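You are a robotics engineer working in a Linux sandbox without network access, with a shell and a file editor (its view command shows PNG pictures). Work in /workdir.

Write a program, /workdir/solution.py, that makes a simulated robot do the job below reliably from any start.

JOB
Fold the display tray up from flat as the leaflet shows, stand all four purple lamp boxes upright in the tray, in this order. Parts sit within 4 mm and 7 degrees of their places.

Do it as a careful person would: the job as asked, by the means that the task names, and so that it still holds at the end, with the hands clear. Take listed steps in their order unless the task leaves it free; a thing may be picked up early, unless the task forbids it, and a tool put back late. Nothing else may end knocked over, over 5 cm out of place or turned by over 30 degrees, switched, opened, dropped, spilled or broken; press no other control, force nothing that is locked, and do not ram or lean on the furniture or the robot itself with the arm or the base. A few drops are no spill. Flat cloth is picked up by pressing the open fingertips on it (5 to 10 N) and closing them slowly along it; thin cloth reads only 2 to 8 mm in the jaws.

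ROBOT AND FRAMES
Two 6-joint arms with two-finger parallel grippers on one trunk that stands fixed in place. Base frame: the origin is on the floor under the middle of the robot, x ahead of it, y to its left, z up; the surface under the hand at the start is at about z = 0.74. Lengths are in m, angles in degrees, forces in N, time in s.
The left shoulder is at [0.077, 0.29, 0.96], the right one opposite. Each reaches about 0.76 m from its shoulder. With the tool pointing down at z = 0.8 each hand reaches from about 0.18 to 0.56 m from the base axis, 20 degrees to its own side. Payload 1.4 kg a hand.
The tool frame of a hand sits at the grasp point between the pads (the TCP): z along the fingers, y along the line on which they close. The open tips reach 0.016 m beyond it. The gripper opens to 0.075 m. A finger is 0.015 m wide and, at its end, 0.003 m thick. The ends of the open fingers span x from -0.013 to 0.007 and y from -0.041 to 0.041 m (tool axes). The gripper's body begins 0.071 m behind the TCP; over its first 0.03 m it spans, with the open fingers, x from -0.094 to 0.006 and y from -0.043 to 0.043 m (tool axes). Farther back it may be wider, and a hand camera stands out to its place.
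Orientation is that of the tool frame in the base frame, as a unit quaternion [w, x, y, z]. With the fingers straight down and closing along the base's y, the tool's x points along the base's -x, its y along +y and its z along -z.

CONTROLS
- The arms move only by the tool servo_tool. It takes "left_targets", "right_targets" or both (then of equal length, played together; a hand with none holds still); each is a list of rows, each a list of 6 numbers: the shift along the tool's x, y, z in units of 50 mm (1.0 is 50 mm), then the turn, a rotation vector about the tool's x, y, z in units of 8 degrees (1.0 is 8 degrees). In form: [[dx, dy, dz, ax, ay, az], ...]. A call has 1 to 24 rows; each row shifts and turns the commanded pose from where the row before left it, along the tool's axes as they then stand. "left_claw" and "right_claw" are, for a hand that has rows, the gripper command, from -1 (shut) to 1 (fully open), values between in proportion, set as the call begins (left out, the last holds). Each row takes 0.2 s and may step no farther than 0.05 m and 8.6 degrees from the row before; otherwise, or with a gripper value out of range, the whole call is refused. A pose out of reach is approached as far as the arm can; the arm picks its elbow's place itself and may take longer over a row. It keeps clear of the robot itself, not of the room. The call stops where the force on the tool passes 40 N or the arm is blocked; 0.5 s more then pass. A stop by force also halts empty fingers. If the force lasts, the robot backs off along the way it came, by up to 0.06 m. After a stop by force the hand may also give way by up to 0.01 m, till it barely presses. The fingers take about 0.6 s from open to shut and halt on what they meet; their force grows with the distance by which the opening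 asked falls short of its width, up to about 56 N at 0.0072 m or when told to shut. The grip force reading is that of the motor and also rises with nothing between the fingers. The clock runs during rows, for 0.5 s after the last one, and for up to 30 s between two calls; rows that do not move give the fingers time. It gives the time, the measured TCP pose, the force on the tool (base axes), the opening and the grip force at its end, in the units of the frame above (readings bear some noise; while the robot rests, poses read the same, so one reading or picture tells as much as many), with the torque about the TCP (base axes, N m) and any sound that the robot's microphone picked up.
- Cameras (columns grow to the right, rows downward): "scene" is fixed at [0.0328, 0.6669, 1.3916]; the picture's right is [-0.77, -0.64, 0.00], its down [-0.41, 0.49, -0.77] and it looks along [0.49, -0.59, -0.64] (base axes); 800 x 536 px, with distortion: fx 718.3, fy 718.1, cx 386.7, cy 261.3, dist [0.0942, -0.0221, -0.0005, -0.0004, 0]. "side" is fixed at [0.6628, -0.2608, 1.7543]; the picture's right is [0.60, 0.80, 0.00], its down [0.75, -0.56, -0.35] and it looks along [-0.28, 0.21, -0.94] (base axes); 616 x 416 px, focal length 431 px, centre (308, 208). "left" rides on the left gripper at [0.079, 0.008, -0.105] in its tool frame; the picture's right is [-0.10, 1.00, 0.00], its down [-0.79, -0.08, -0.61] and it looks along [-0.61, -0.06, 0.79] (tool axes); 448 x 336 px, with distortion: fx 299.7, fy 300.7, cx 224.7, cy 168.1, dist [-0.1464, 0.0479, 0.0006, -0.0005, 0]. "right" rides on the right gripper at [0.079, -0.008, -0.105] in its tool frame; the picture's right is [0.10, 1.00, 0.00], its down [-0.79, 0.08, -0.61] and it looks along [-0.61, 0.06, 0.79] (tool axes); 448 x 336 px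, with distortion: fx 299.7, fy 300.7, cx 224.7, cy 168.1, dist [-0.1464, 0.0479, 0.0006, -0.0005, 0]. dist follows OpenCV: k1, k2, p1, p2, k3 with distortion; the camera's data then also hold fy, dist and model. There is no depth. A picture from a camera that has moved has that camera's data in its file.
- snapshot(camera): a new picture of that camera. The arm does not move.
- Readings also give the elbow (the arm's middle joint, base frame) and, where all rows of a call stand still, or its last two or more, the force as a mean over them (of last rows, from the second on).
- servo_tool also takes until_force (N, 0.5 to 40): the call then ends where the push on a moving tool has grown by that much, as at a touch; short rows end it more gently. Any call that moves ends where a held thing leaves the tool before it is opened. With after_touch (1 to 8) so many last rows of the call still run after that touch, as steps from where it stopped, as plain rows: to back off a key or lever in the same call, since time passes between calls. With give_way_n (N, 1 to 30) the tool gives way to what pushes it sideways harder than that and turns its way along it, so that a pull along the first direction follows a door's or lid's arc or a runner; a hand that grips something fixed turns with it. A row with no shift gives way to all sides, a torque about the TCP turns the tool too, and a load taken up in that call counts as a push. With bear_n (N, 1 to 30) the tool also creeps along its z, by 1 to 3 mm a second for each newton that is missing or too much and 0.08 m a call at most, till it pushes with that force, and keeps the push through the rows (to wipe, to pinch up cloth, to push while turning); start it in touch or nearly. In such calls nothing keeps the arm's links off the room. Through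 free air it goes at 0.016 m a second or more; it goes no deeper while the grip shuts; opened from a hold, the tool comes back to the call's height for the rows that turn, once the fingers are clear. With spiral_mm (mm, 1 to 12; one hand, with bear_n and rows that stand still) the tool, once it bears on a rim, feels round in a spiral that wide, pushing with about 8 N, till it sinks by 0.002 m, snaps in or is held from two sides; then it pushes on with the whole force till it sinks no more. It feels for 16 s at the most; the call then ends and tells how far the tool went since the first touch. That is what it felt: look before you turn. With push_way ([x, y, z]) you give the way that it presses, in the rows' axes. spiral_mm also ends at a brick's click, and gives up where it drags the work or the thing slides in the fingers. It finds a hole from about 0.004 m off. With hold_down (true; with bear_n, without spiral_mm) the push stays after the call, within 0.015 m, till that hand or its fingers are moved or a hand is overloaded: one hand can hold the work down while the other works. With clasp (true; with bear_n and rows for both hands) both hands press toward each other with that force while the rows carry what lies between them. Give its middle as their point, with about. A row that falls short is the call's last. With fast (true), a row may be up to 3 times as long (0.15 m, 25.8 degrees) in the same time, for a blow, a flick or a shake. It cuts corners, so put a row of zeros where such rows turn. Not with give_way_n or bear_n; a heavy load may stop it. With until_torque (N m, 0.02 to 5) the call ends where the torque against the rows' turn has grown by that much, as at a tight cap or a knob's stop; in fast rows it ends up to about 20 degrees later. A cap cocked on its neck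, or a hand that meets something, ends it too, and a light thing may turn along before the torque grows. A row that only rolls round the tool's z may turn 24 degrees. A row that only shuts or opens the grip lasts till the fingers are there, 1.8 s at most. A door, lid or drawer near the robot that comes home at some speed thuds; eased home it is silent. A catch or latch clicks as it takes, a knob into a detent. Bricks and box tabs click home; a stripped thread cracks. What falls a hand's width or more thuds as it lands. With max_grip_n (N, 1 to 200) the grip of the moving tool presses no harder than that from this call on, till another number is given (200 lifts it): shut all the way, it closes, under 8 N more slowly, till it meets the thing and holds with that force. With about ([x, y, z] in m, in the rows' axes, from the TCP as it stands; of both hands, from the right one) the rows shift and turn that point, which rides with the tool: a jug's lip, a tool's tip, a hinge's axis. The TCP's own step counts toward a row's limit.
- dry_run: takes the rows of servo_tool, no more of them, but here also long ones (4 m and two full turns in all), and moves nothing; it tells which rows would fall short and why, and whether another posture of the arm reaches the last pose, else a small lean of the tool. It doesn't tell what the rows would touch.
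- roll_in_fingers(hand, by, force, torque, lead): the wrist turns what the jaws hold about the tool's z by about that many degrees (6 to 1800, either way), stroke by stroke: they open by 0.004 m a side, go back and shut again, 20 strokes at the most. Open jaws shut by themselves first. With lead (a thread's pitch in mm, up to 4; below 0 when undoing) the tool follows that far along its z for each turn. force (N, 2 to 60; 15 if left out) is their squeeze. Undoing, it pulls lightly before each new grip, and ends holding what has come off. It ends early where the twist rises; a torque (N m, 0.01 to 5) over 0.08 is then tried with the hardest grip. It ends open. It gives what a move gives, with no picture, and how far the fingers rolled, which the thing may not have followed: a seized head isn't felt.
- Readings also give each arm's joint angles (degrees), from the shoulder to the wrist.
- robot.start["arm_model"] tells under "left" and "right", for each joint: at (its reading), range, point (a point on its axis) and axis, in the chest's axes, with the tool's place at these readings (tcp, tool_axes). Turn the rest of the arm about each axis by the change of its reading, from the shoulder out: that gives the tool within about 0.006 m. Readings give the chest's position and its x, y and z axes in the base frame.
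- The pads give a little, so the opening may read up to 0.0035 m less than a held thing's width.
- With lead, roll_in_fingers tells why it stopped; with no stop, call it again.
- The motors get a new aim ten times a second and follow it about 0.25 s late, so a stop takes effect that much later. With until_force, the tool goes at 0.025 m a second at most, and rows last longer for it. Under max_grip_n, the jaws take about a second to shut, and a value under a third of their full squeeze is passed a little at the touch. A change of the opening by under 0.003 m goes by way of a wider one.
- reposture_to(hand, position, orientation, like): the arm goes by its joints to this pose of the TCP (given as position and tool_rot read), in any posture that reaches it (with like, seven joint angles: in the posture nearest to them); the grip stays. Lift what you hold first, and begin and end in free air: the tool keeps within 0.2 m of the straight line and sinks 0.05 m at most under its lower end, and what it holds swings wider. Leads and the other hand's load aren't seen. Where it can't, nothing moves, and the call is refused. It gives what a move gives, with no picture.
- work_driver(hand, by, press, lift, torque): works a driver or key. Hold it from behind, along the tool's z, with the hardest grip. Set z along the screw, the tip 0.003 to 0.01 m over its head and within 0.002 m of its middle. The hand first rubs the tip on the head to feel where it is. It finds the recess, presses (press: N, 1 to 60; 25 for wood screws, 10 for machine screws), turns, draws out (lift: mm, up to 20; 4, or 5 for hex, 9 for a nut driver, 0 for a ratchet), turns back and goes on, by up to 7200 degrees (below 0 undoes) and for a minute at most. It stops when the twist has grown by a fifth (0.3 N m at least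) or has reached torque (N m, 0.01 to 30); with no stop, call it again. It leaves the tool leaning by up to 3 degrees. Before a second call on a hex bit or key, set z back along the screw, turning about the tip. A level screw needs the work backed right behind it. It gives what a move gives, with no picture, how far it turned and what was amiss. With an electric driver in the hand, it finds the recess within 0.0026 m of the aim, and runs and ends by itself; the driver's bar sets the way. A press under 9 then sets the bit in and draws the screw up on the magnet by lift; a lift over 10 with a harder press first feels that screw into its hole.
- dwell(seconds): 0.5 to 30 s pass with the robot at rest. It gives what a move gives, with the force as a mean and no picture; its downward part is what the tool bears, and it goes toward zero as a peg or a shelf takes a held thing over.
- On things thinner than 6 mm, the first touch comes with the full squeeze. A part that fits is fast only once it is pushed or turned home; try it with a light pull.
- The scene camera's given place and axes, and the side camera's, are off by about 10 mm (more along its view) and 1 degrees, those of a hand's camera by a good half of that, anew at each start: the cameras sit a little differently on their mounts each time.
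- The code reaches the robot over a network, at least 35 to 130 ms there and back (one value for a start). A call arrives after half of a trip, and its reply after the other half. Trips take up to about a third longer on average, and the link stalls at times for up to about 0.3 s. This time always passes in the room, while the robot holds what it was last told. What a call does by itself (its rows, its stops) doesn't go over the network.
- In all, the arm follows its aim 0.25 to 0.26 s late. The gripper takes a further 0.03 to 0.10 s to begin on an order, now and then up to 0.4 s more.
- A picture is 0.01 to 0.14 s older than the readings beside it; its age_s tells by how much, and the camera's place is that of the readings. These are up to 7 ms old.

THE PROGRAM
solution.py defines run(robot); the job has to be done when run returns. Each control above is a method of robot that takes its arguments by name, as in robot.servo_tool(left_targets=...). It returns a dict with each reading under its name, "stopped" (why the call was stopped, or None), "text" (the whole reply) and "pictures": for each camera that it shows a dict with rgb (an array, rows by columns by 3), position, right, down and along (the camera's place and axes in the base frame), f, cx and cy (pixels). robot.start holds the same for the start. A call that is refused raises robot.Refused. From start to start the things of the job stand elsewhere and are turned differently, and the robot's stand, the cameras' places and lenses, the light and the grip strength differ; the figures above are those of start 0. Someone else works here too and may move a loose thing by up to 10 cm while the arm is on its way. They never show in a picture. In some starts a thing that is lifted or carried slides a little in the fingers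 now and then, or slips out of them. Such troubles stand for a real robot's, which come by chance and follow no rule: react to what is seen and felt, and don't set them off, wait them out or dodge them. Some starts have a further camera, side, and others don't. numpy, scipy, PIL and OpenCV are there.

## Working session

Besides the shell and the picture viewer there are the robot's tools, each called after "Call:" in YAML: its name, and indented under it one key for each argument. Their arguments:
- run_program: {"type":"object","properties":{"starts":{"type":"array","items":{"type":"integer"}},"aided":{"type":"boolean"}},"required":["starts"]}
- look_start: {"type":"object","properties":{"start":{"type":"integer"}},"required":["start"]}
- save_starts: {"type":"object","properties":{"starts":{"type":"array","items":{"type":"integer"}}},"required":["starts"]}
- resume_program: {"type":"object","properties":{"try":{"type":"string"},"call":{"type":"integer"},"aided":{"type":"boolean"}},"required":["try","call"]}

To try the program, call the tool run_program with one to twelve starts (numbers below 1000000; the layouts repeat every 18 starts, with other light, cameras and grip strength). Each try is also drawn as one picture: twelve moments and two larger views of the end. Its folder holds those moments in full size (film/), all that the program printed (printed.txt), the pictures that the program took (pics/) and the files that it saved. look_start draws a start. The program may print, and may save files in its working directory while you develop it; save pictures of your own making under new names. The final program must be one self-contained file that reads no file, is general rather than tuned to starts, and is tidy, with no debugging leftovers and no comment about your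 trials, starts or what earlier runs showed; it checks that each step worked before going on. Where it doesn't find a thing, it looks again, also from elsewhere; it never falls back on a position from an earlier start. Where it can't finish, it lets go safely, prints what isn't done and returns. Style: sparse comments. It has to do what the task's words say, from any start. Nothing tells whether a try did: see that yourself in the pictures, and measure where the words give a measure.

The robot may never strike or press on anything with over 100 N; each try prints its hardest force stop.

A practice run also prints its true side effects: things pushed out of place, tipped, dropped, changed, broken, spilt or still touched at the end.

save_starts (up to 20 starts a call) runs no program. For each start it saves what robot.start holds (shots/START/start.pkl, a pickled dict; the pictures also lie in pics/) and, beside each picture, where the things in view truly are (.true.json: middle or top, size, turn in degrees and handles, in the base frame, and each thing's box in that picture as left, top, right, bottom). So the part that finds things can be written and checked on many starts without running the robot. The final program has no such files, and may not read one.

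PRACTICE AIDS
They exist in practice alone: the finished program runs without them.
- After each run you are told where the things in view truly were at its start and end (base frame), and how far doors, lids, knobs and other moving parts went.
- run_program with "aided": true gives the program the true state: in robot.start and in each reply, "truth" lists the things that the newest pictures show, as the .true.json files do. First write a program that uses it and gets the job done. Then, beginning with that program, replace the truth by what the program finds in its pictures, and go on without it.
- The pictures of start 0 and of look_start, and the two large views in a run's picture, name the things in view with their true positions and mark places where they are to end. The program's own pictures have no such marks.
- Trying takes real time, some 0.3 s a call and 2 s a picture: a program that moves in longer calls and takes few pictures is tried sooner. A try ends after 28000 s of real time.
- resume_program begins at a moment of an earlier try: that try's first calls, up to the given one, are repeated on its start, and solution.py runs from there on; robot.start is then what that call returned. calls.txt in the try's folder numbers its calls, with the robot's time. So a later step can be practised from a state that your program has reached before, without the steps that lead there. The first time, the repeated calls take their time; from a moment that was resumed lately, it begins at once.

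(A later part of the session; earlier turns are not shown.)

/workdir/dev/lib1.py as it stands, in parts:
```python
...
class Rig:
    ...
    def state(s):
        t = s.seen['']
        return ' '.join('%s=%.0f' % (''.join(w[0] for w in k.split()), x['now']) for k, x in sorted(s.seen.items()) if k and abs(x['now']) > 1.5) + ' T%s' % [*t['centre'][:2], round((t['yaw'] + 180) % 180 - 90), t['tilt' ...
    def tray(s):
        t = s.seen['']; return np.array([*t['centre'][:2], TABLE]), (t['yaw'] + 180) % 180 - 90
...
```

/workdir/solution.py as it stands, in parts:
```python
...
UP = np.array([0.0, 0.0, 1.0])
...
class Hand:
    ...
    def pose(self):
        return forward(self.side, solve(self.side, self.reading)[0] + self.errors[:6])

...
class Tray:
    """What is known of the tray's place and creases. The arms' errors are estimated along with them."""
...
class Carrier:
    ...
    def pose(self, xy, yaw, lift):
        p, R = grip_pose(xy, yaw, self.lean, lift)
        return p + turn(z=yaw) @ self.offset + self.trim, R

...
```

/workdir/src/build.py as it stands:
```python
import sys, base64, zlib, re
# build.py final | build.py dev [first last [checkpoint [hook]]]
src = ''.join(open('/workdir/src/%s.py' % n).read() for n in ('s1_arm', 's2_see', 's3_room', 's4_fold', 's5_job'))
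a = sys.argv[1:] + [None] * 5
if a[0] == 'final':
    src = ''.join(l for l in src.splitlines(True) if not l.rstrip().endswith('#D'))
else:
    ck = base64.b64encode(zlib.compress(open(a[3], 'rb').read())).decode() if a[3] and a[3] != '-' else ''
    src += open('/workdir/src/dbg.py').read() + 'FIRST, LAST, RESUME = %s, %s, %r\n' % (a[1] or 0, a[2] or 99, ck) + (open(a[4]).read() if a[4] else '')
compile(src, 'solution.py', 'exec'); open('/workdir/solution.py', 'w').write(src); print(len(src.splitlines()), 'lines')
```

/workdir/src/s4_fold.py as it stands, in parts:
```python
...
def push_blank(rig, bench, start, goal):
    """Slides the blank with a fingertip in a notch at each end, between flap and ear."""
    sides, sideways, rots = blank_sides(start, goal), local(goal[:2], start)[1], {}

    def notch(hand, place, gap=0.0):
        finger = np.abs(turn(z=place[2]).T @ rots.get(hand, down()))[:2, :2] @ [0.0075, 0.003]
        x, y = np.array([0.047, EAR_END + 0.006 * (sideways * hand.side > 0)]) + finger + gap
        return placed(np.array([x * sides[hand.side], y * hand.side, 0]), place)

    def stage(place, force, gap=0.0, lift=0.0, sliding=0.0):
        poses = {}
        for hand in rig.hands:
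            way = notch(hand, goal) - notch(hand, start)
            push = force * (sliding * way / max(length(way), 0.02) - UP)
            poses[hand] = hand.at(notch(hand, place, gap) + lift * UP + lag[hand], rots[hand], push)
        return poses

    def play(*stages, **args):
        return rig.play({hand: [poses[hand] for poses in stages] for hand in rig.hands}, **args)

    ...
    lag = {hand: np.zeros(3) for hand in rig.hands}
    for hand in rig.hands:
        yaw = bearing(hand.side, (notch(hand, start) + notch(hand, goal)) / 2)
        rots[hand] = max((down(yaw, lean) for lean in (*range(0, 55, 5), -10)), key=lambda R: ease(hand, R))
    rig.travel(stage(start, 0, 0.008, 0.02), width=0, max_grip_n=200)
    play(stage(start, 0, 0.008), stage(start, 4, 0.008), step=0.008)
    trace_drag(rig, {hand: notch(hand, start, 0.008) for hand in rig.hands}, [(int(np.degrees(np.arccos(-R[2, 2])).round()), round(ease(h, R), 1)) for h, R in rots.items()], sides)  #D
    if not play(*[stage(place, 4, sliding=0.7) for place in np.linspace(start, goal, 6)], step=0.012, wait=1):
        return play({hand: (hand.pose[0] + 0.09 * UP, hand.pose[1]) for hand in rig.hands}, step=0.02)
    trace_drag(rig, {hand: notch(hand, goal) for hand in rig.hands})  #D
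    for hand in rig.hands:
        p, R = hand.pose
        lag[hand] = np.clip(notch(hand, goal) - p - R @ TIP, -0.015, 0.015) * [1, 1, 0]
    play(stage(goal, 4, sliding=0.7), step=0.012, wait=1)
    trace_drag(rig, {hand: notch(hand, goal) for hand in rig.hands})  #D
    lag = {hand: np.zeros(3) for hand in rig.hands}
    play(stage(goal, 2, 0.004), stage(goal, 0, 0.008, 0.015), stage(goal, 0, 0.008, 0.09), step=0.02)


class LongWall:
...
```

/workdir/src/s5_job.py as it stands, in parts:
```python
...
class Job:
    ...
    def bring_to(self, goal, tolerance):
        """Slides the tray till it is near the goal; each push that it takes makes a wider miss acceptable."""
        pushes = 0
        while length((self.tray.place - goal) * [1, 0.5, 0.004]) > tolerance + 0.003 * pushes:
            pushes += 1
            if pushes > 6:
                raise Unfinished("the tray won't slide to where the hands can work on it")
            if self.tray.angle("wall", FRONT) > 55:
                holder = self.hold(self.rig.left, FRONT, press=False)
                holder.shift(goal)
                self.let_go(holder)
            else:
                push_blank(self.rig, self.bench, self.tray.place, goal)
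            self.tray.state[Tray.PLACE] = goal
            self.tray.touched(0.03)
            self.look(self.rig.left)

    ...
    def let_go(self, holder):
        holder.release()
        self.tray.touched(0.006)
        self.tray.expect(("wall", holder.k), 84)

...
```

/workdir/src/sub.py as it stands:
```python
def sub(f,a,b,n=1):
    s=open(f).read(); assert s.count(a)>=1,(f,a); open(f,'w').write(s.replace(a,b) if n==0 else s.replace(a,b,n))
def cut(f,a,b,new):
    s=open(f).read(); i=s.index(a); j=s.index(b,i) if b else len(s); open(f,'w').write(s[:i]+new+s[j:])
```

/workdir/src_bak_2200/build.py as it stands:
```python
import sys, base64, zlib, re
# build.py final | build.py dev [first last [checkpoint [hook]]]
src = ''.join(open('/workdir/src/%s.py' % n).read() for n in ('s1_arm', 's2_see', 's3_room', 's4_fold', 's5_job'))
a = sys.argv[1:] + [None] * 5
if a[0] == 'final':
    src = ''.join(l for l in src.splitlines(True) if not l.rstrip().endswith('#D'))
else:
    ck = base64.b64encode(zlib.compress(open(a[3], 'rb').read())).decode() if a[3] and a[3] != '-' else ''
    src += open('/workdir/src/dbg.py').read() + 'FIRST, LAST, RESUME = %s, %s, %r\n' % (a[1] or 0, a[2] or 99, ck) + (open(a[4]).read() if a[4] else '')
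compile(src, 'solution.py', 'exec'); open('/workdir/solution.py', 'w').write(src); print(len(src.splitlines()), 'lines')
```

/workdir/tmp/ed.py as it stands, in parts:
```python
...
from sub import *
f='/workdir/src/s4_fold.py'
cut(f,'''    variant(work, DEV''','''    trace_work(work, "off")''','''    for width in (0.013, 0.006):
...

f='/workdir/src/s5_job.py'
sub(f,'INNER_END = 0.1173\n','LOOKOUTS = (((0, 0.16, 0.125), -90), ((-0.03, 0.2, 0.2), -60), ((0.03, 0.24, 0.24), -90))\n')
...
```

```bash
cd /workdir/src; sed -n '/^class Tray/,$p' s2_see.py
```

```text
class Tray:
    """What is known of the tray's place and creases. The arms' errors are estimated along with them."""
    PLACE, FOLDS = slice(18, 21), slice(21, None)

    def __init__(self, hands):
        self.shape = Shape()
        self.state = np.zeros(33)
        arm = [0.9, 0.8, 0.9, 2.5, 2.5, 2.5, 0.5, 0.6, 0.5]
        self.doubt = np.diag(np.square(arm * 2 + [0.1, 0.1, 20] + [0.3] * 12))
        self.slots = {hand: np.arange(9) + 9 * i for i, hand in enumerate(hands)}

    @property
    def place(self):
        return self.state[self.PLACE].copy()

    def holds(self, xy):
        return outside(xy, self.place, (CREASE, END)) < 0

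    def index(self, name):
        return 20 + self.shape.names.index(name)

    def angle(self, *name):
        return self.state[self.index(name)]

    def expect(self, name, angle, spread=5):
        i = self.index(name)
        self.doubt[i] = self.doubt[:, i] = 0
        self.state[i], self.doubt[i, i] = angle, spread ** 2

    def touched(self, spread=0.01):
        self.doubt[self.PLACE, self.PLACE] += np.diag(np.square([spread, spread, spread * 300]))

    def eye(self, view, place):
        return (view.p - above(place, 0)) @ turn(z=place[2])

    def match(self, view, state, span, step, turns, eye=None):
        """The place near that of the state at which the outline has card inside it and green outside."""
        place = state[self.PLACE]
        _, points, normals = self.shape.outline(state[self.FOLDS], self.eye(view, place) if eye is None else eye)
        every = 3 if step > 0.006 else 1
        points, normals = points[::every], normals[::every] * 0.8 * step
        weights = np.repeat([every, -every], len(points)).astype(np.float32)
        probes = np.vstack([points - normals, points + normals])
        return view.search(view.card, probes, weights, place, span, step, turns)

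    def discover(self, view):
        state = self.state.copy()
        state[self.PLACE] = 0.46, 0, 0
        return self.match(view, state, (0.2, 0.32), 0.012, np.arange(-90, 90, 6), eye=5 * UP)

    def observe(self, view, choices=(), span=0.13):
        """Takes in a picture; False if the tray doesn't show in it. Choices are ways in which creases may stand."""
        guess, trials = self.state.copy(), []
        guess[self.PLACE] = self.match(view, guess, span, 0.009, np.arange(-6, 7) * 4)[1]
        for folds in choices:
            guess[list(map(self.index, folds))] = list(folds.values())
            trials.append((*self.match(view, guess, 0.01, 0.004, (-2, 0, 2)), folds))
        if trials:
            trace("choices", [(int(s), *f.values()) for s, _, f in trials if len(trials) < 10])  #D
            _, guess[self.PLACE], folds = max(trials, key=lambda trial: trial[0])
            for name, angle in folds.items():
                guess[self.index(name)] = angle
                self.expect(name, angle)
        guess[self.PLACE] = self.match(view, guess, 0.009, 0.003, np.arange(-3, 4))[1]
        own = self.slots[view.hand]
        self.doubt[own[:6], own[:6]] += np.square([0.05, 0.08, 0.08, 0.2, 0.2, 0.2])
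        for moved in (0.001, 0.05):
            self.touched(moved)
            state, doubt, surprise, hits, share = self.fit(view, guess)
            if surprise < 20:
                break
        trace_fit(self, view, state, surprise, hits, share, moved)  #D
        if hits < 40 or share < 0.55 or surprise > 60:
            return False
        self.state, self.doubt = state, doubt
        for hand, slots in self.slots.items():
            hand.errors = state[slots]
        view.settle()
        return True

    def fit(self, view, state):
        """An iterated Kalman step that lays the outline on the edges in the picture."""
        own, root = self.slots[view.hand], np.linalg.cholesky(self.doubt)
        nudges = np.diag(np.r_[[0.01] * 18, 1e-5, 1e-5, [0.01] * 13])
        for reach in (10, 6, 4, 3):
            camera, place = view.camera(state[own]), state[self.PLACE]
            which, points, normals = self.shape.outline(state[self.FOLDS], self.eye(view, place))
            ways = self.shape.points(state[self.FOLDS], which)[1]
            at, along, out = (view.project(placed(points + d, place), camera) for d in (0, 1e-4 * ways, 1e-3 * normals))
            normal = (along - at)[:, ::-1] * (1, -1) / length(along - at)[:, None]
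            normal *= np.sign((normal * (out - at)).sum(1))[:, None]
            found, shift = view.edges(at, normal, reach)
            if found.sum() < 20:
                return state, self.doubt, 0, 0, 0
            shown = np.all([np.abs(sample(view.card, at + d * normal)) > 0.9 for d in (4, -4)], axis=0)
            which, normal = which[found], normal[found]
            goal = (at[found] * normal).sum(1) + shift[found] - 0.4

            def miss(x):
                edge = placed(self.shape.points(x[self.FOLDS], which)[0], x[self.PLACE])
                return (view.project(edge, view.camera(x[own])) * normal).sum(1) - goal

            left, slopes = miss(state), np.zeros((len(which), len(state)))
            for i in (*own, *range(18, len(state))):
                slopes[:, i] = (miss(state + nudges[i]) - left) / nudges[i, i]
            prior, slopes, residual = left + slopes @ (self.state - state), slopes @ root, left
            for _ in range(6):
                weights = 0.4 / (1 + (5 * residual / reach) ** 2) / max(1, reach / 4) ** 2
                inverse = np.linalg.inv(slopes.T * weights @ slopes + np.eye(len(state)))
                change = -inverse @ (slopes.T * weights @ prior)
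                residual = prior + slopes @ change
            state = self.state + root @ change
        hits = np.abs(residual) < 1.5
        share = hits[shown[found]].sum() / max(1, shown.sum())
        return state, root @ inverse @ root.T, change @ change, hits.sum(), share
```

Call:
run_program:
  starts: [41,23,56]
  aided: true

```text
start 41: the program ran to its end; ended at 143 s after 94 calls; force stops 0; side effects: none; picture: runs/068_start41/film.png
truly, at the start (base frame, m): display tray middle [0.367, -0.108, 0.741], turned 131.0 degrees; purple lamp box middle [0.497, 0.083, 0.788], turned 124.0 degrees; purple lamp box middle [0.269, 0.167, 0.788], turned 19.0 degrees; purple lamp box middle [0.284, -0.345, 0.788], turned -9.0 degrees; purple lamp box middle [0.475, -0.39, 0.788], turned -63.0 degrees; display tray right wall top middle [0.249, 0.031, 0.741], turned to -0.0 degrees (shut 90.0, open 0.0); display tray right outer wall middle [0.268, 0.008, 0.741], turned to 0.0 degrees (shut 90.0, open 0.0); display tray right inner wall middle [0.23, 0.053, 0.741], turned to -0.0 degrees (shut 90.0, open 0.0); display tray right front ear middle [0.329, 0.047, 0.741], turned to 0.0 degrees (shut 90.0, open 0.0); display tray right back ear middle [0.22, -0.046, 0.741], turned to 0.0 degrees (shut 90.0, open 0.0); display tray back wall middle [0.312, -0.155, 0.741], turned to -0.0 degrees (shut 90.0, open 0.0); display tray left back ear middle [0.406, -0.262, 0.741], turned to 0.0 degrees (shut 90.0, open 0.0); display tray front wall middle [0.423, -0.06, 0.741], turned to -0.0 degrees (shut 90.0, open 0.0); display tray left outer wall middle [0.466, -0.224, 0.741], turned to 0.0 degrees (shut 90.0, open 0.0); display tray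 left wall top middle [0.486, -0.246, 0.741], turned to -0.0 degrees (shut 90.0, open 0.0); display tray left inner wall middle [0.505, -0.268, 0.741], turned to -0.0 degrees (shut 90.0, open 0.0)
truly, at the end (base frame, m): display tray middle [0.383, 0.014, 0.742], turned 112.0 degrees; purple lamp box middle [0.554, 0.215, 0.788], turned 171.0 degrees; purple lamp box middle [0.545, 0.351, 0.788], turned 7.0 degrees; purple lamp box middle [0.287, -0.501, 0.788], turned -42.0 degrees; purple lamp box middle [0.552, -0.394, 0.788], turned -100.0 degrees; display tray right inner wall middle [0.303, 0.21, 0.742], turned to -0.0 degrees (shut 90.0, open 0.0); display tray right wall top middle [0.314, 0.183, 0.742], turned to 0.3 degrees (shut 90.0, open 0.0); display tray right outer wall middle [0.325, 0.155, 0.742], turned to -0.0 degrees (shut 90.0, open 0.0); display tray right front ear middle [0.395, 0.173, 0.742], turned to 0.1 degrees (shut 90.0, open 0.0); display tray left back ear middle [0.37, -0.145, 0.742], turned to 0.0 degrees (shut 90.0, open 0.0); display tray right back ear middle [0.263, 0.119, 0.742], turned to 0.1 degrees (shut 90.0, open 0.0); display tray left inner wall middle [0.462, -0.182, 0.742], turned to 0.0 degrees (shut 90.0, open 0.0); display tray left wall top middle [0.451, -0.155, 0.742], turned to 0.0 degrees (shut 90.0, open 0.0); display tray left outer wall middle [0.44, -0.128, 0.741], turned to 0.0 degrees (shut 90.0, open 0.0); display tray left front ear middle [0.502, -0.091, 0.742], turned to 0.1 degrees (shut 90.0, open 0.0); display tray back wall middle [0.315, -0.014, 0.742], turned to 0.0 degrees (shut 90.0, open 0.0)
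truly, parts that move: display tray right wall top turns from 90 (shut) to 0 (open) degrees: -0 at the start, -0 to 0.3 on the way, 0.3 at the end; display tray right outer wall turns from 90 (shut) to 0 (open) degrees: 0 at the start, -0.1 to 0 on the way, -0 at the end; display tray right inner wall turns from 90 (shut) to 0 (open) degrees: -0 at the start, -0 to -0 on the way, -0 at the end; display tray right front ear turns from 90 (shut) to 0 (open) degrees: 0 at the start, 0 to 0.1 on the way, 0.1 at the end; display tray right back ear turns from 90 (shut) to 0 (open) degrees: 0 at the start, 0 to 0.1 on the way, 0.1 at the end; display tray back wall turns from 90 (shut) to 0 (open) degrees: -0 at the start, -0 to -0 on the way, 0 at the end; display tray left back ear turns from 90 (shut) to 0 (open) degrees: 0 at the start, 0 to 0 on the way, 0 at the end; display tray front wall turns from 90 (shut) to 0 (open) degrees: -0 at the start, -0 to -0 on the way, -0 at the end

start 23: the program ran to its end; ended at 149 s after 94 calls; force stops 0; side effects: none; picture: runs/068_start23/film.png
truly, at the start (base frame, m): display tray middle [0.367, -0.108, 0.741], turned 131.0 degrees; purple lamp box middle [0.497, 0.083, 0.788], turned 124.0 degrees; purple lamp box middle [0.269, 0.167, 0.788], turned 19.0 degrees; purple lamp box middle [0.284, -0.345, 0.788], turned -9.0 degrees; purple lamp box middle [0.475, -0.39, 0.788], turned -63.0 degrees; display tray right wall top middle [0.249, 0.031, 0.741], turned to -0.0 degrees (shut 90.0, open 0.0); display tray right outer wall middle [0.268, 0.008, 0.741], turned to 0.0 degrees (shut 90.0, open 0.0); display tray right inner wall middle [0.23, 0.053, 0.741], turned to -0.0 degrees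 (shut 90.0, open 0.0); display tray right front ear middle [0.329, 0.047, 0.741], turned to 0.0 degrees (shut 90.0, open 0.0); display tray left back ear middle [0.406, -0.262, 0.741], turned to 0.0 degrees (shut 90.0, open 0.0); display tray right back ear middle [0.22, -0.046, 0.741], turned to 0.0 degrees (shut 90.0, open 0.0); display tray left outer wall middle [0.466, -0.224, 0.741], turned to 0.0 degrees (shut 90.0, open 0.0); display tray left wall top middle [0.486, -0.246, 0.741], turned to -0.0 degrees (shut 90.0, open 0.0); display tray back wall middle [0.312, -0.155, 0.741], turned to -0.0 degrees (shut 90.0, open 0.0); display tray left inner wall middle [0.505, -0.268, 0.741], turned to -0.0 degrees (shut 90.0, open 0.0); display tray front wall middle [0.423, -0.06, 0.741], turned to -0.0 degrees (shut 90.0, open 0.0)
truly, at the end (base frame, m): display tray middle [0.386, 0.008, 0.742], turned 112.0 degrees; purple lamp box middle [0.558, 0.223, 0.788], turned 82.0 degrees; purple lamp box middle [0.544, 0.353, 0.788], turned 7.0 degrees; purple lamp box middle [0.287, -0.501, 0.788], turned -42.0 degrees; purple lamp box middle [0.55, -0.395, 0.788], turned -101.0 degrees; display tray right inner wall middle [0.308, 0.205, 0.742], turned to 0.0 degrees (shut 90.0, open 0.0); display tray right wall top middle [0.319, 0.178, 0.742], turned to 0.5 degrees (shut 90.0, open 0.0); display tray right outer wall middle [0.33, 0.15, 0.741], turned to -0.0 degrees (shut 90.0, open 0.0); display tray left back ear middle [0.372, -0.15, 0.742], turned to 0.0 degrees (shut 90.0, open 0.0); display tray right front ear middle [0.4, 0.167, 0.742], turned to 0.1 degrees (shut 90.0, open 0.0); display tray left inner wall middle [0.464, -0.188, 0.742], turned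 to 0.0 degrees (shut 90.0, open 0.0); display tray right back ear middle [0.267, 0.114, 0.742], turned to 0.1 degrees (shut 90.0, open 0.0); display tray left wall top middle [0.453, -0.161, 0.742], turned to 0.1 degrees (shut 90.0, open 0.0); display tray left outer wall middle [0.442, -0.133, 0.741], turned to -0.0 degrees (shut 90.0, open 0.0); display tray back wall middle [0.318, -0.019, 0.742], turned to 0.0 degrees (shut 90.0, open 0.0); display tray left front ear middle [0.505, -0.098, 0.742], turned to 0.0 degrees (shut 90.0, open 0.0)
truly, parts that move: display tray right wall top turns from 90 (shut) to 0 (open) degrees: -0 at the start, -0 to 0.5 on the way, 0.5 at the end; display tray right outer wall turns from 90 (shut) to 0 (open) degrees: 0 at the start, 0 to 0 on the way, -0 at the end; display tray right inner wall turns from 90 (shut) to 0 (open) degrees: -0 at the start, -0 to -0 on the way, 0 at the end; display tray right front ear turns from 90 (shut) to 0 (open) degrees: 0 at the start, 0 to 0.1 on the way, 0.1 at the end; display tray left back ear turns from 90 (shut) to 0 (open) degrees: 0 at the start, 0 to 0 on the way, 0 at the end; display tray right back ear turns from 90 (shut) to 0 (open) degrees: 0 at the start, 0 to 0.1 on the way, 0.1 at the end; display tray left outer wall turns from 90 (shut) to 0 (open) degrees: 0 at the start, 0 to 0 on the way, -0 at the end; display tray left wall top turns from 90 (shut) to 0 (open) degrees: -0 at the start, -0 to 0.1 on the way, 0.1 at the end

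start 56: the program ran to its end; ended at 130 s after 79 calls; force stops 0; side effects: none; picture: runs/068_start56/film.png
truly, at the start (base frame, m): display tray middle [0.488, -0.172, 0.741], turned 128.0 degrees; purple lamp box middle [0.476, 0.083, 0.788], turned -166.0 degrees; purple lamp box middle [0.622, 0.052, 0.788], turned 146.0 degrees; purple lamp box middle [0.521, -0.464, 0.788], turned 158.0 degrees; purple lamp box middle [0.426, -0.365, 0.788], turned 27.0 degrees; display tray back wall middle [0.43, -0.216, 0.741], turned to -0.0 degrees (shut 90.0, open 0.0); display tray right back ear middle [0.344, -0.103, 0.741], turned to 0.0 degrees (shut 90.0, open 0.0); display tray left back ear middle [0.518, -0.328, 0.741], turned to 0.0 degrees (shut 90.0, open 0.0); display tray right outer wall middle [0.395, -0.051, 0.741], turned to 0.0 degrees (shut 90.0, open 0.0); display tray right wall top middle [0.376, -0.027, 0.741], turned to -0.0 degrees (shut 90.0, open 0.0); display tray right inner wall middle [0.359, -0.004, 0.741], turned to -0.0 degrees (shut 90.0, open 0.0); display tray front wall middle [0.546, -0.127, 0.741], turned to -0.0 degrees (shut 90.0, open 0.0); display tray left outer wall middle [0.581, -0.293, 0.741], turned to 0.0 degrees (shut 90.0, open 0.0); display tray right front ear middle [0.457, -0.015, 0.741], turned to 0.0 degrees (shut 90.0, open 0.0); display tray left wall top middle [0.599, -0.316, 0.741], turned to -0.0 degrees (shut 90.0, open 0.0); display tray left inner wall middle [0.616, -0.339, 0.741], turned to -0.0 degrees (shut 90.0, open 0.0)
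truly, at the end (base frame, m): display tray middle [0.463, 0.001, 0.742], turned 111.0 degrees; purple lamp box middle [0.58, 0.26, 0.788], turned 176.0 degrees; purple lamp box middle [0.622, 0.052, 0.788], turned 146.0 degrees; purple lamp box middle [0.516, -0.498, 0.788], turned 155.0 degrees; purple lamp box middle [0.413, -0.501, 0.788], turned 58.0 degrees; display tray right inner wall middle [0.388, 0.199, 0.742], turned to 0.1 degrees (shut 90.0, open 0.0); display tray right wall top middle [0.399, 0.171, 0.742], turned to 0.2 degrees (shut 90.0, open 0.0); display tray right outer wall middle [0.409, 0.144, 0.742], turned to -0.0 degrees (shut 90.0, open 0.0); display tray left back ear middle [0.446, -0.158, 0.742], turned to -0.0 degrees (shut 90.0, open 0.0); display tray right back ear middle [0.346, 0.109, 0.742], turned to 0.0 degrees (shut 90.0, open 0.0); display tray right front ear middle [0.48, 0.159, 0.742], turned to 0.1 degrees (shut 90.0, open 0.0); display tray left inner wall middle [0.537, -0.197, 0.742], turned to 0.0 degrees (shut 90.0, open 0.0); display tray left wall top middle [0.527, -0.17, 0.742], turned to 0.0 degrees (shut 90.0, open 0.0); display tray left outer wall middle [0.517, -0.142, 0.742], turned to 0.0 degrees (shut 90.0, open 0.0); display tray back wall middle [0.394, -0.025, 0.742], turned to 0.0 degrees (shut 90.0, open 0.0); display tray left front ear middle [0.58, -0.107, 0.742], turned to 0.1 degrees (shut 90.0, open 0.0)
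truly, parts that move: display tray back wall turns from 90 (shut) to 0 (open) degrees: -0 at the start, -0 to -0 on the way, 0 at the end; display tray right back ear turns from 90 (shut) to 0 (open) degrees: 0 at the start, 0 to 0 on the way, 0 at the end; display tray left back ear turns from 90 (shut) to 0 (open) degrees: 0 at the start, 0 to 0 on the way, -0 at the end; display tray right outer wall turns from 90 (shut) to 0 (open) degrees: 0 at the start, 0 to 0.1 on the way, -0 at the end; display tray right wall top turns from 90 (shut) to 0 (open) degrees: -0 at the start, -0 to 0.2 on the way, 0.2 at the end; display tray right inner wall turns from 90 (shut) to 0 (open) degrees: -0 at the start, -0 to 0.1 on the way, 0.1 at the end; display tray front wall turns from 90 (shut) to 0 (open) degrees: -0 at the start, -0 to -0 on the way, -0 at the end; display tray left outer wall turns from 90 (shut) to 0 (open) degrees: 0 at the start, 0 to 0 on the way, 0 at the end
```

```bash
cd /workdir; for s in 41 23 56; do echo "== $s"; sed -n '/===== push/,$p' runs/068_start$s/log.txt | grep -v " fit " | cut -c1-170; done; python3 src/build.py final; awk 'length>120' solution.py; grep -c trace solution.py; python3 -m pyflakes solution.py 2>&1 | head; cp solution.py src/final_b.py
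```

```text
== 41
79/120 ===== push |  T[0.367, -0.108, 41, 0] [ 0.3  0.1 -0.3 -1.  -1.2 -1.6  0.1 -0.9 -0.2] [-0.9  0.1 -0.4  0.7 -0.4 -0.1 -0.6 -0.   0. ]
80/122   EXTRA left hand out of reach, approached as far as the arm can row 5 (row 5: the arm would meet the robot's body; short by 0.017 m and 0.0 degrees)
83/125 drag [array([ 1., -2.,  3.]), array([ 0., -1.,  1.])] [(10, 4), (0, 4)] {1: -1, -1: -1} |  T[0.367, -0.108, 41, 0]
84/129 drag [array([-3., -5.,  1.]), array([10.,  1.,  1.])] |  T[0.381, 0.01, 23, 0]
85/130 drag [array([0., 1., 1.]), array([6., 4., 1.])] |  T[0.383, 0.014, 22, 0]
89/136 ===== end |  T[0.383, 0.014, 22, 0] [ 0.3  0.2 -0.6 -0.8 -1.1 -1.7  0.1 -0.9 -0.2] [-0.9  0.1 -0.4  0.7 -0.4 -0.1 -0.6 -0.   0. ]
== 23
79/124 ===== push |  T[0.367, -0.108, 41, 0] [-0.   0.1 -0.  -1.2 -0.7 -2.2  0.2  0.  -0.2] [-0.8  0.1 -0.4  0.7 -0.3  0.3  0.3 -0.9  0.1]
80/126   EXTRA left hand out of reach, approached as far as the arm can row 5 (row 5: the arm would meet the robot's body; short by 0.011 m and 0.0 degrees)
83/130 drag [array([ 2., -2.,  3.]), array([-0., -1.,  1.])] [(10, 4), (0, 4)] {1: -1, -1: -1} |  T[0.367, -0.108, 41, 0]
84/134 drag [array([-0., -8.,  1.]), array([ 9., -1.,  1.])] |  T[0.385, 0.004, 23, 0]
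85/135 drag [array([ 2., -0.,  1.]), array([7., 1., 1.])] |  T[0.386, 0.008, 22, 0]
89/142 ===== end |  T[0.386, 0.008, 22, 0] [-0.   0.1 -0.3 -1.2 -0.7 -2.2  0.1  0.  -0.2] [-0.9  0.1 -0.4  0.7 -0.3  0.3  0.3 -0.9  0.1]
== 56
66/104 ===== push |  T[0.488, -0.172, 38, 0] [-1.  -0.4 -0.   1.4  2.4 -1.3  0.2 -0.4 -0. ] [-1.5  0.1 -0.4  3.4  2.5 -1.  -0.7 -0.5  0.1]
68/109 drag [array([2., 0., 4.]), array([ 1., -0.,  3.])] [(0, 4), (5, 4)] {1: -1, -1: -1} |  T[0.488, -0.172, 38, 0]
69/114 drag [array([  8., -14.,   2.]), array([ 9., -6.,  3.])] |  T[0.465, -0.009, 22, 0]
70/115 drag [array([ 7., -1.,  2.]), array([3., 4., 3.])] |  T[0.463, 0.001, 21, 0]
74/123 ===== end |  T[0.463, 0.001, 21, 0] [-1.  -0.4 -0.   1.3  2.5 -1.3  0.2 -0.4 -0. ] [-1.5  0.1 -0.4  3.4  2.5 -1.  -0.7 -0.5  0.1]
1499 lines
0
python3.13: No module named pyflakes
```

```bash
cd /workdir/src; python3 - <<'EOF'
from sub import sub
sub('s4_fold.py','''        return play({hand: (hand.pose[0] + 0.09 * UP, hand.pose[1]) for hand in rig.hands}, step=0.02)
''','''        play({hand: (hand.pose[0] + 0.09 * UP, hand.pose[1]) for hand in rig.hands}, step=0.02)
        return (start + goal) / 2
''')
sub('s4_fold.py','''stage(goal, 0, 0.008, 0.09), step=0.02)
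''','''stage(goal, 0, 0.008, 0.09), step=0.02)
    return goal
''')
sub('s4_fold.py','''between flap and ear."""
    sides''','''between flap and ear. Gives where to look for it."""
    sides''')
sub('s5_job.py','''                self.let_go(holder)
            else:
                push_blank(self.rig, self.bench, self.tray.place, goal)
            self.tray.state[Tray.PLACE] = goal
''','''                self.let_go(holder)
                self.tray.state[Tray.PLACE] = goal
            else:
                self.tray.state[Tray.PLACE] = push_blank(self.rig, self.bench, self.tray.place, goal)
''')
EOF
cd ..; python3 src/build.py final; awk 'length>120' solution.py; grep -c trace solution.py; cp solution.py src/final_b.py
```

```text
1501 lines
0
```

Call:
run_program:
  starts: [113,114,115,116,117,118,119,120,121,122,123,124]

```text
start 113: the program ran to its end; ended at 831 s after 458 calls; force stops 0; side effects: none; picture: runs/069_start113/film.png
truly, at the start (base frame, m): display tray middle [0.367, -0.108, 0.741], turned 131.0 degrees; purple lamp box middle [0.497, 0.083, 0.788], turned 124.0 degrees; purple lamp box middle [0.269, 0.167, 0.788], turned 19.0 degrees; purple lamp box middle [0.284, -0.345, 0.788], turned -9.0 degrees; purple lamp box middle [0.475, -0.39, 0.788], turned -63.0 degrees; display tray back wall middle [0.312, -0.155, 0.741], turned to -0.0 degrees (shut 90.0, open 0.0); display tray left back ear middle [0.406, -0.262, 0.741], turned to 0.0 degrees (shut 90.0, open 0.0); display tray right outer wall middle [0.268, 0.008, 0.741], turned to 0.0 degrees (shut 90.0, open 0.0); display tray right wall top middle [0.249, 0.031, 0.741], turned to -0.0 degrees (shut 90.0, open 0.0); display tray right inner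 wall middle [0.23, 0.053, 0.741], turned to -0.0 degrees (shut 90.0, open 0.0); display tray right front ear middle [0.329, 0.047, 0.741], turned to 0.0 degrees (shut 90.0, open 0.0); display tray right back ear middle [0.22, -0.046, 0.741], turned to 0.0 degrees (shut 90.0, open 0.0); display tray left outer wall middle [0.466, -0.224, 0.741], turned to 0.0 degrees (shut 90.0, open 0.0); display tray left wall top middle [0.486, -0.246, 0.741], turned to -0.0 degrees (shut 90.0, open 0.0); display tray left inner wall middle [0.505, -0.268, 0.741], turned to -0.0 degrees (shut 90.0, open 0.0); display tray front wall middle [0.423, -0.06, 0.741], turned to -0.0 degrees (shut 90.0, open 0.0)
truly, at the end (base frame, m): display tray middle [0.342, 0.001, 0.741], turned 91.0 degrees; purple lamp box middle [0.338, 0.091, 0.791], turned 0.0 degrees; purple lamp box middle [0.338, 0.036, 0.791], turned 0.0 degrees; purple lamp box middle [0.34, -0.029, 0.791], turned 2.0 degrees; purple lamp box middle [0.341, -0.088, 0.791], turned 0.0 degrees; display tray left wall top middle [0.343, -0.121, 0.794], turned to 90.6 degrees (shut 90.0, open 0.0); display tray right wall top middle [0.34, 0.124, 0.794], turned to 91.2 degrees (shut 90.0, open 0.0); display tray left back ear middle [0.317, -0.121, 0.766], turned to 89.5 degrees (shut 90.0, open 0.0); display tray left outer wall middle [0.343, -0.125, 0.768], turned to 89.5 degrees (shut 90.0, open 0.0); display tray left inner wall middle [0.343, -0.117, 0.769], turned to 88.6 degrees (shut 90.0, open 0.0); display tray right back ear middle [0.314, 0.124, 0.766], turned to 90.0 degrees (shut 90.0, open 0.0); display tray right outer wall middle [0.34, 0.127, 0.768], turned to 89.5 degrees (shut 90.0, open 0.0); display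 tray left front ear middle [0.369, -0.121, 0.766], turned to 89.5 degrees (shut 90.0, open 0.0); display tray right inner wall middle [0.34, 0.12, 0.769], turned to 88.0 degrees (shut 90.0, open 0.0); display tray right front ear middle [0.366, 0.124, 0.766], turned to 89.4 degrees (shut 90.0, open 0.0); display tray back wall middle [0.296, 0.001, 0.768], turned to 91.4 degrees (shut 90.0, open 0.0)
truly, parts that move: display tray back wall turns from 90 (shut) to 0 (open) degrees: -0 at the start, -0 to 144.2 on the way, 91.4 at the end; display tray left back ear turns from 90 (shut) to 0 (open) degrees: 0 at the start, -17.2 to 162.1 on the way, 89.5 at the end; display tray right outer wall turns from 90 (shut) to 0 (open) degrees: 0 at the start, 0 to 90.6 on the way, 89.5 at the end; display tray right wall top turns from 90 (shut) to 0 (open) degrees: -0 at the start, -0 to 98.6 on the way, 91.2 at the end; display tray right inner wall turns from 90 (shut) to 0 (open) degrees: -0 at the start, -0 to 112.2 on the way, 88 at the end; display tray right front ear turns from 90 (shut) to 0 (open) degrees: 0 at the start, -0.4 to 153.1 on the way, 89.4 at the end; display tray right back ear turns from 90 (shut) to 0 (open) degrees: 0 at the start, -17.2 to 162 on the way, 90 at the end; display tray left outer wall turns from 90 (shut) to 0 (open) degrees: 0 at the start, 0 to 90.8 on the way, 89.5 at the end

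start 114: the program ran to its end; ended at 861 s after 498 calls; force stops 0; side effects: none; picture: runs/069_start114/film.png
truly, at the start (base frame, m): display tray middle [0.389, -0.17, 0.741], turned -103.0 degrees; purple lamp box middle [0.365, 0.148, 0.788], turned 26.0 degrees; purple lamp box middle [0.213, 0.157, 0.788], turned 65.0 degrees; purple lamp box middle [0.249, -0.392, 0.788], turned 34.0 degrees; purple lamp box middle [0.433, -0.443, 0.788], turned -51.0 degrees; display tray right inner wall middle [0.342, -0.376, 0.741], turned to -0.0 degrees (shut 90.0, open 0.0); display tray right wall top middle [0.349, -0.347, 0.741], turned to -0.0 degrees (shut 90.0, open 0.0); display tray right outer wall middle [0.355, -0.318, 0.741], turned to 0.0 degrees (shut 90.0, open 0.0); display tray right back ear middle [0.427, -0.324, 0.741], turned to 0.0 degrees (shut 90.0, open 0.0); display tray left front ear middle [0.351, -0.015, 0.741], turned to 0.0 degrees (shut 90.0, open 0.0); display tray right front ear middle [0.288, -0.293, 0.741], turned to 0.0 degrees (shut 90.0, open 0.0); display tray left outer wall middle [0.423, -0.021, 0.741], turned to 0.0 degrees (shut 90.0, open 0.0); display tray left wall top middle [0.429, 0.008, 0.741], turned to -0.0 degrees (shut 90.0, open 0.0); display tray front wall middle [0.318, -0.153, 0.741], turned to -0.0 degrees (shut 90.0, open 0.0); display tray left inner wall middle [0.436, 0.037, 0.741], turned to -0.0 degrees (shut 90.0, open 0.0); display tray back wall middle [0.46, -0.186, 0.741], turned to -0.0 degrees (shut 90.0, open 0.0)
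truly, at the end (base frame, m): display tray middle [0.351, 0.002, 0.741], turned -89.0 degrees; purple lamp box middle [0.348, 0.091, 0.791], turned -89.0 degrees; purple lamp box middle [0.347, 0.036, 0.791], turned 1.0 degrees; purple lamp box middle [0.351, -0.03, 0.791], turned 92.0 degrees; purple lamp box middle [0.352, -0.088, 0.791], turned 1.0 degrees; display tray right wall top middle [0.354, -0.121, 0.795], turned to 89.8 degrees (shut 90.0, open 0.0); display tray left wall top middle [0.349, 0.124, 0.794], turned to 90.7 degrees (shut 90.0, open 0.0); display tray right front ear middle [0.328, -0.121, 0.766], turned to 90.0 degrees (shut 90.0, open 0.0); display tray right outer wall middle [0.354, -0.124, 0.768], turned to 89.5 degrees (shut 90.0, open 0.0); display tray right inner wall middle [0.353, -0.117, 0.769], turned to 89.4 degrees (shut 90.0, open 0.0); display tray left front ear middle [0.323, 0.124, 0.766], turned to 89.8 degrees (shut 90.0, open 0.0); display tray left outer wall middle [0.349, 0.128, 0.768], turned to 89.5 degrees (shut 90.0, open 0.0); display tray right back ear middle [0.379, -0.12, 0.766], turned to 90.0 degrees (shut 90.0, open 0.0); display tray left inner wall middle [0.349, 0.12, 0.769], turned to 88.5 degrees (shut 90.0, open 0.0); display tray left back ear middle [0.375, 0.125, 0.766], turned to 89.4 degrees (shut 90.0, open 0.0); display tray front wall middle [0.305, 0.001, 0.768], turned to 91.4 degrees (shut 90.0, open 0.0)
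truly, parts that move: display tray right inner wall turns from 90 (shut) to 0 (open) degrees: -0 at the start, -0 to 112.6 on the way, 89.4 at the end; display tray right wall top turns from 90 (shut) to 0 (open) degrees: -0 at the start, -0 to 98.2 on the way, 89.8 at the end; display tray right outer wall turns from 90 (shut) to 0 (open) degrees: 0 at the start, -0.1 to 90.7 on the way, 89.5 at the end; display tray right back ear turns from 90 (shut) to 0 (open) degrees: 0 at the start, -1.2 to 162.6 on the way, 90 at the end; display tray left front ear turns from 90 (shut) to 0 (open) degrees: 0 at the start, -17.5 to 166.2 on the way, 89.8 at the end; display tray right front ear turns from 90 (shut) to 0 (open) degrees: 0 at the start, -17.5 to 160.5 on the way, 90 at the end; display tray left outer wall turns from 90 (shut) to 0 (open) degrees: 0 at the start, 0 to 90.5 on the way, 89.5 at the end; display tray left wall top turns from 90 (shut) to 0 (open) degrees: -0 at the start, -0.1 to 98.1 on the way, 90.7 at the end

start 115: the program ran to its end; ended at 826 s after 448 calls; force stops 0; side effects: none; picture: runs/069_start115/film.png
truly, at the start (base frame, m): display tray middle [0.512, -0.013, 0.741], turned -90.0 degrees; purple lamp box middle [0.375, 0.126, 0.788], turned -124.0 degrees; purple lamp box middle [0.58, 0.284, 0.788], turned 42.0 degrees; purple lamp box middle [0.618, -0.292, 0.788], turned 79.0 degrees; purple lamp box middle [0.596, -0.474, 0.788], turned -127.0 degrees; display tray left front ear middle [0.44, 0.13, 0.741], turned to 0.0 degrees (shut 90.0, open 0.0); display tray front wall middle [0.439, -0.013, 0.741], turned to -0.0 degrees (shut 90.0, open 0.0); display tray left outer wall middle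 [0.512, 0.14, 0.741], turned to 0.0 degrees (shut 90.0, open 0.0); display tray left wall top middle [0.512, 0.169, 0.741], turned to -0.0 degrees (shut 90.0, open 0.0); display tray left inner wall middle [0.512, 0.198, 0.741], turned to -0.0 degrees (shut 90.0, open 0.0); display tray left back ear middle [0.583, 0.129, 0.741], turned to 0.0 degrees (shut 90.0, open 0.0); display tray back wall middle [0.585, -0.013, 0.741], turned to -0.0 degrees (shut 90.0, open 0.0); display tray right front ear middle [0.44, -0.155, 0.741], turned to 0.0 degrees (shut 90.0, open 0.0); display tray right outer wall middle [0.511, -0.165, 0.741], turned to 0.0 degrees (shut 90.0, open 0.0); display tray right wall top middle [0.511, -0.195, 0.741], turned to -0.0 degrees (shut 90.0, open 0.0); display tray right back ear middle [0.583, -0.155, 0.741], turned to 0.0 degrees (shut 90.0, open 0.0)
truly, at the end (base frame, m): display tray middle [0.4, -0.014, 0.741], turned -92.0 degrees; purple lamp box middle [0.398, 0.019, 0.791], turned 178.0 degrees; purple lamp box middle [0.402, 0.074, 0.791], turned -93.0 degrees; purple lamp box middle [0.396, -0.102, 0.791], turned 177.0 degrees; purple lamp box middle [0.397, -0.044, 0.791], turned -2.0 degrees; display tray right wall top middle [0.395, -0.137, 0.794], turned to 90.6 degrees (shut 90.0, open 0.0); display tray right front ear middle [0.369, -0.135, 0.766], turned to 89.5 degrees (shut 90.0, open 0.0); display tray left wall top middle [0.404, 0.109, 0.794], turned to 90.7 degrees (shut 90.0, open 0.0); display tray right outer wall middle [0.395, -0.14, 0.768], turned to 89.5 degrees (shut 90.0, open 0.0); display tray right inner wall middle [0.395, -0.133, 0.769], turned to 88.6 degrees (shut 90.0, open 0.0); display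 tray left front ear middle [0.378, 0.11, 0.766], turned to 89.4 degrees (shut 90.0, open 0.0); display tray left outer wall middle [0.404, 0.112, 0.768], turned to 89.5 degrees (shut 90.0, open 0.0); display tray right back ear middle [0.421, -0.137, 0.766], turned to 89.4 degrees (shut 90.0, open 0.0); display tray left inner wall middle [0.404, 0.105, 0.769], turned to 88.5 degrees (shut 90.0, open 0.0); display tray left back ear middle [0.43, 0.108, 0.766], turned to 89.4 degrees (shut 90.0, open 0.0); display tray front wall middle [0.354, -0.012, 0.768], turned to 91.4 degrees (shut 90.0, open 0.0)
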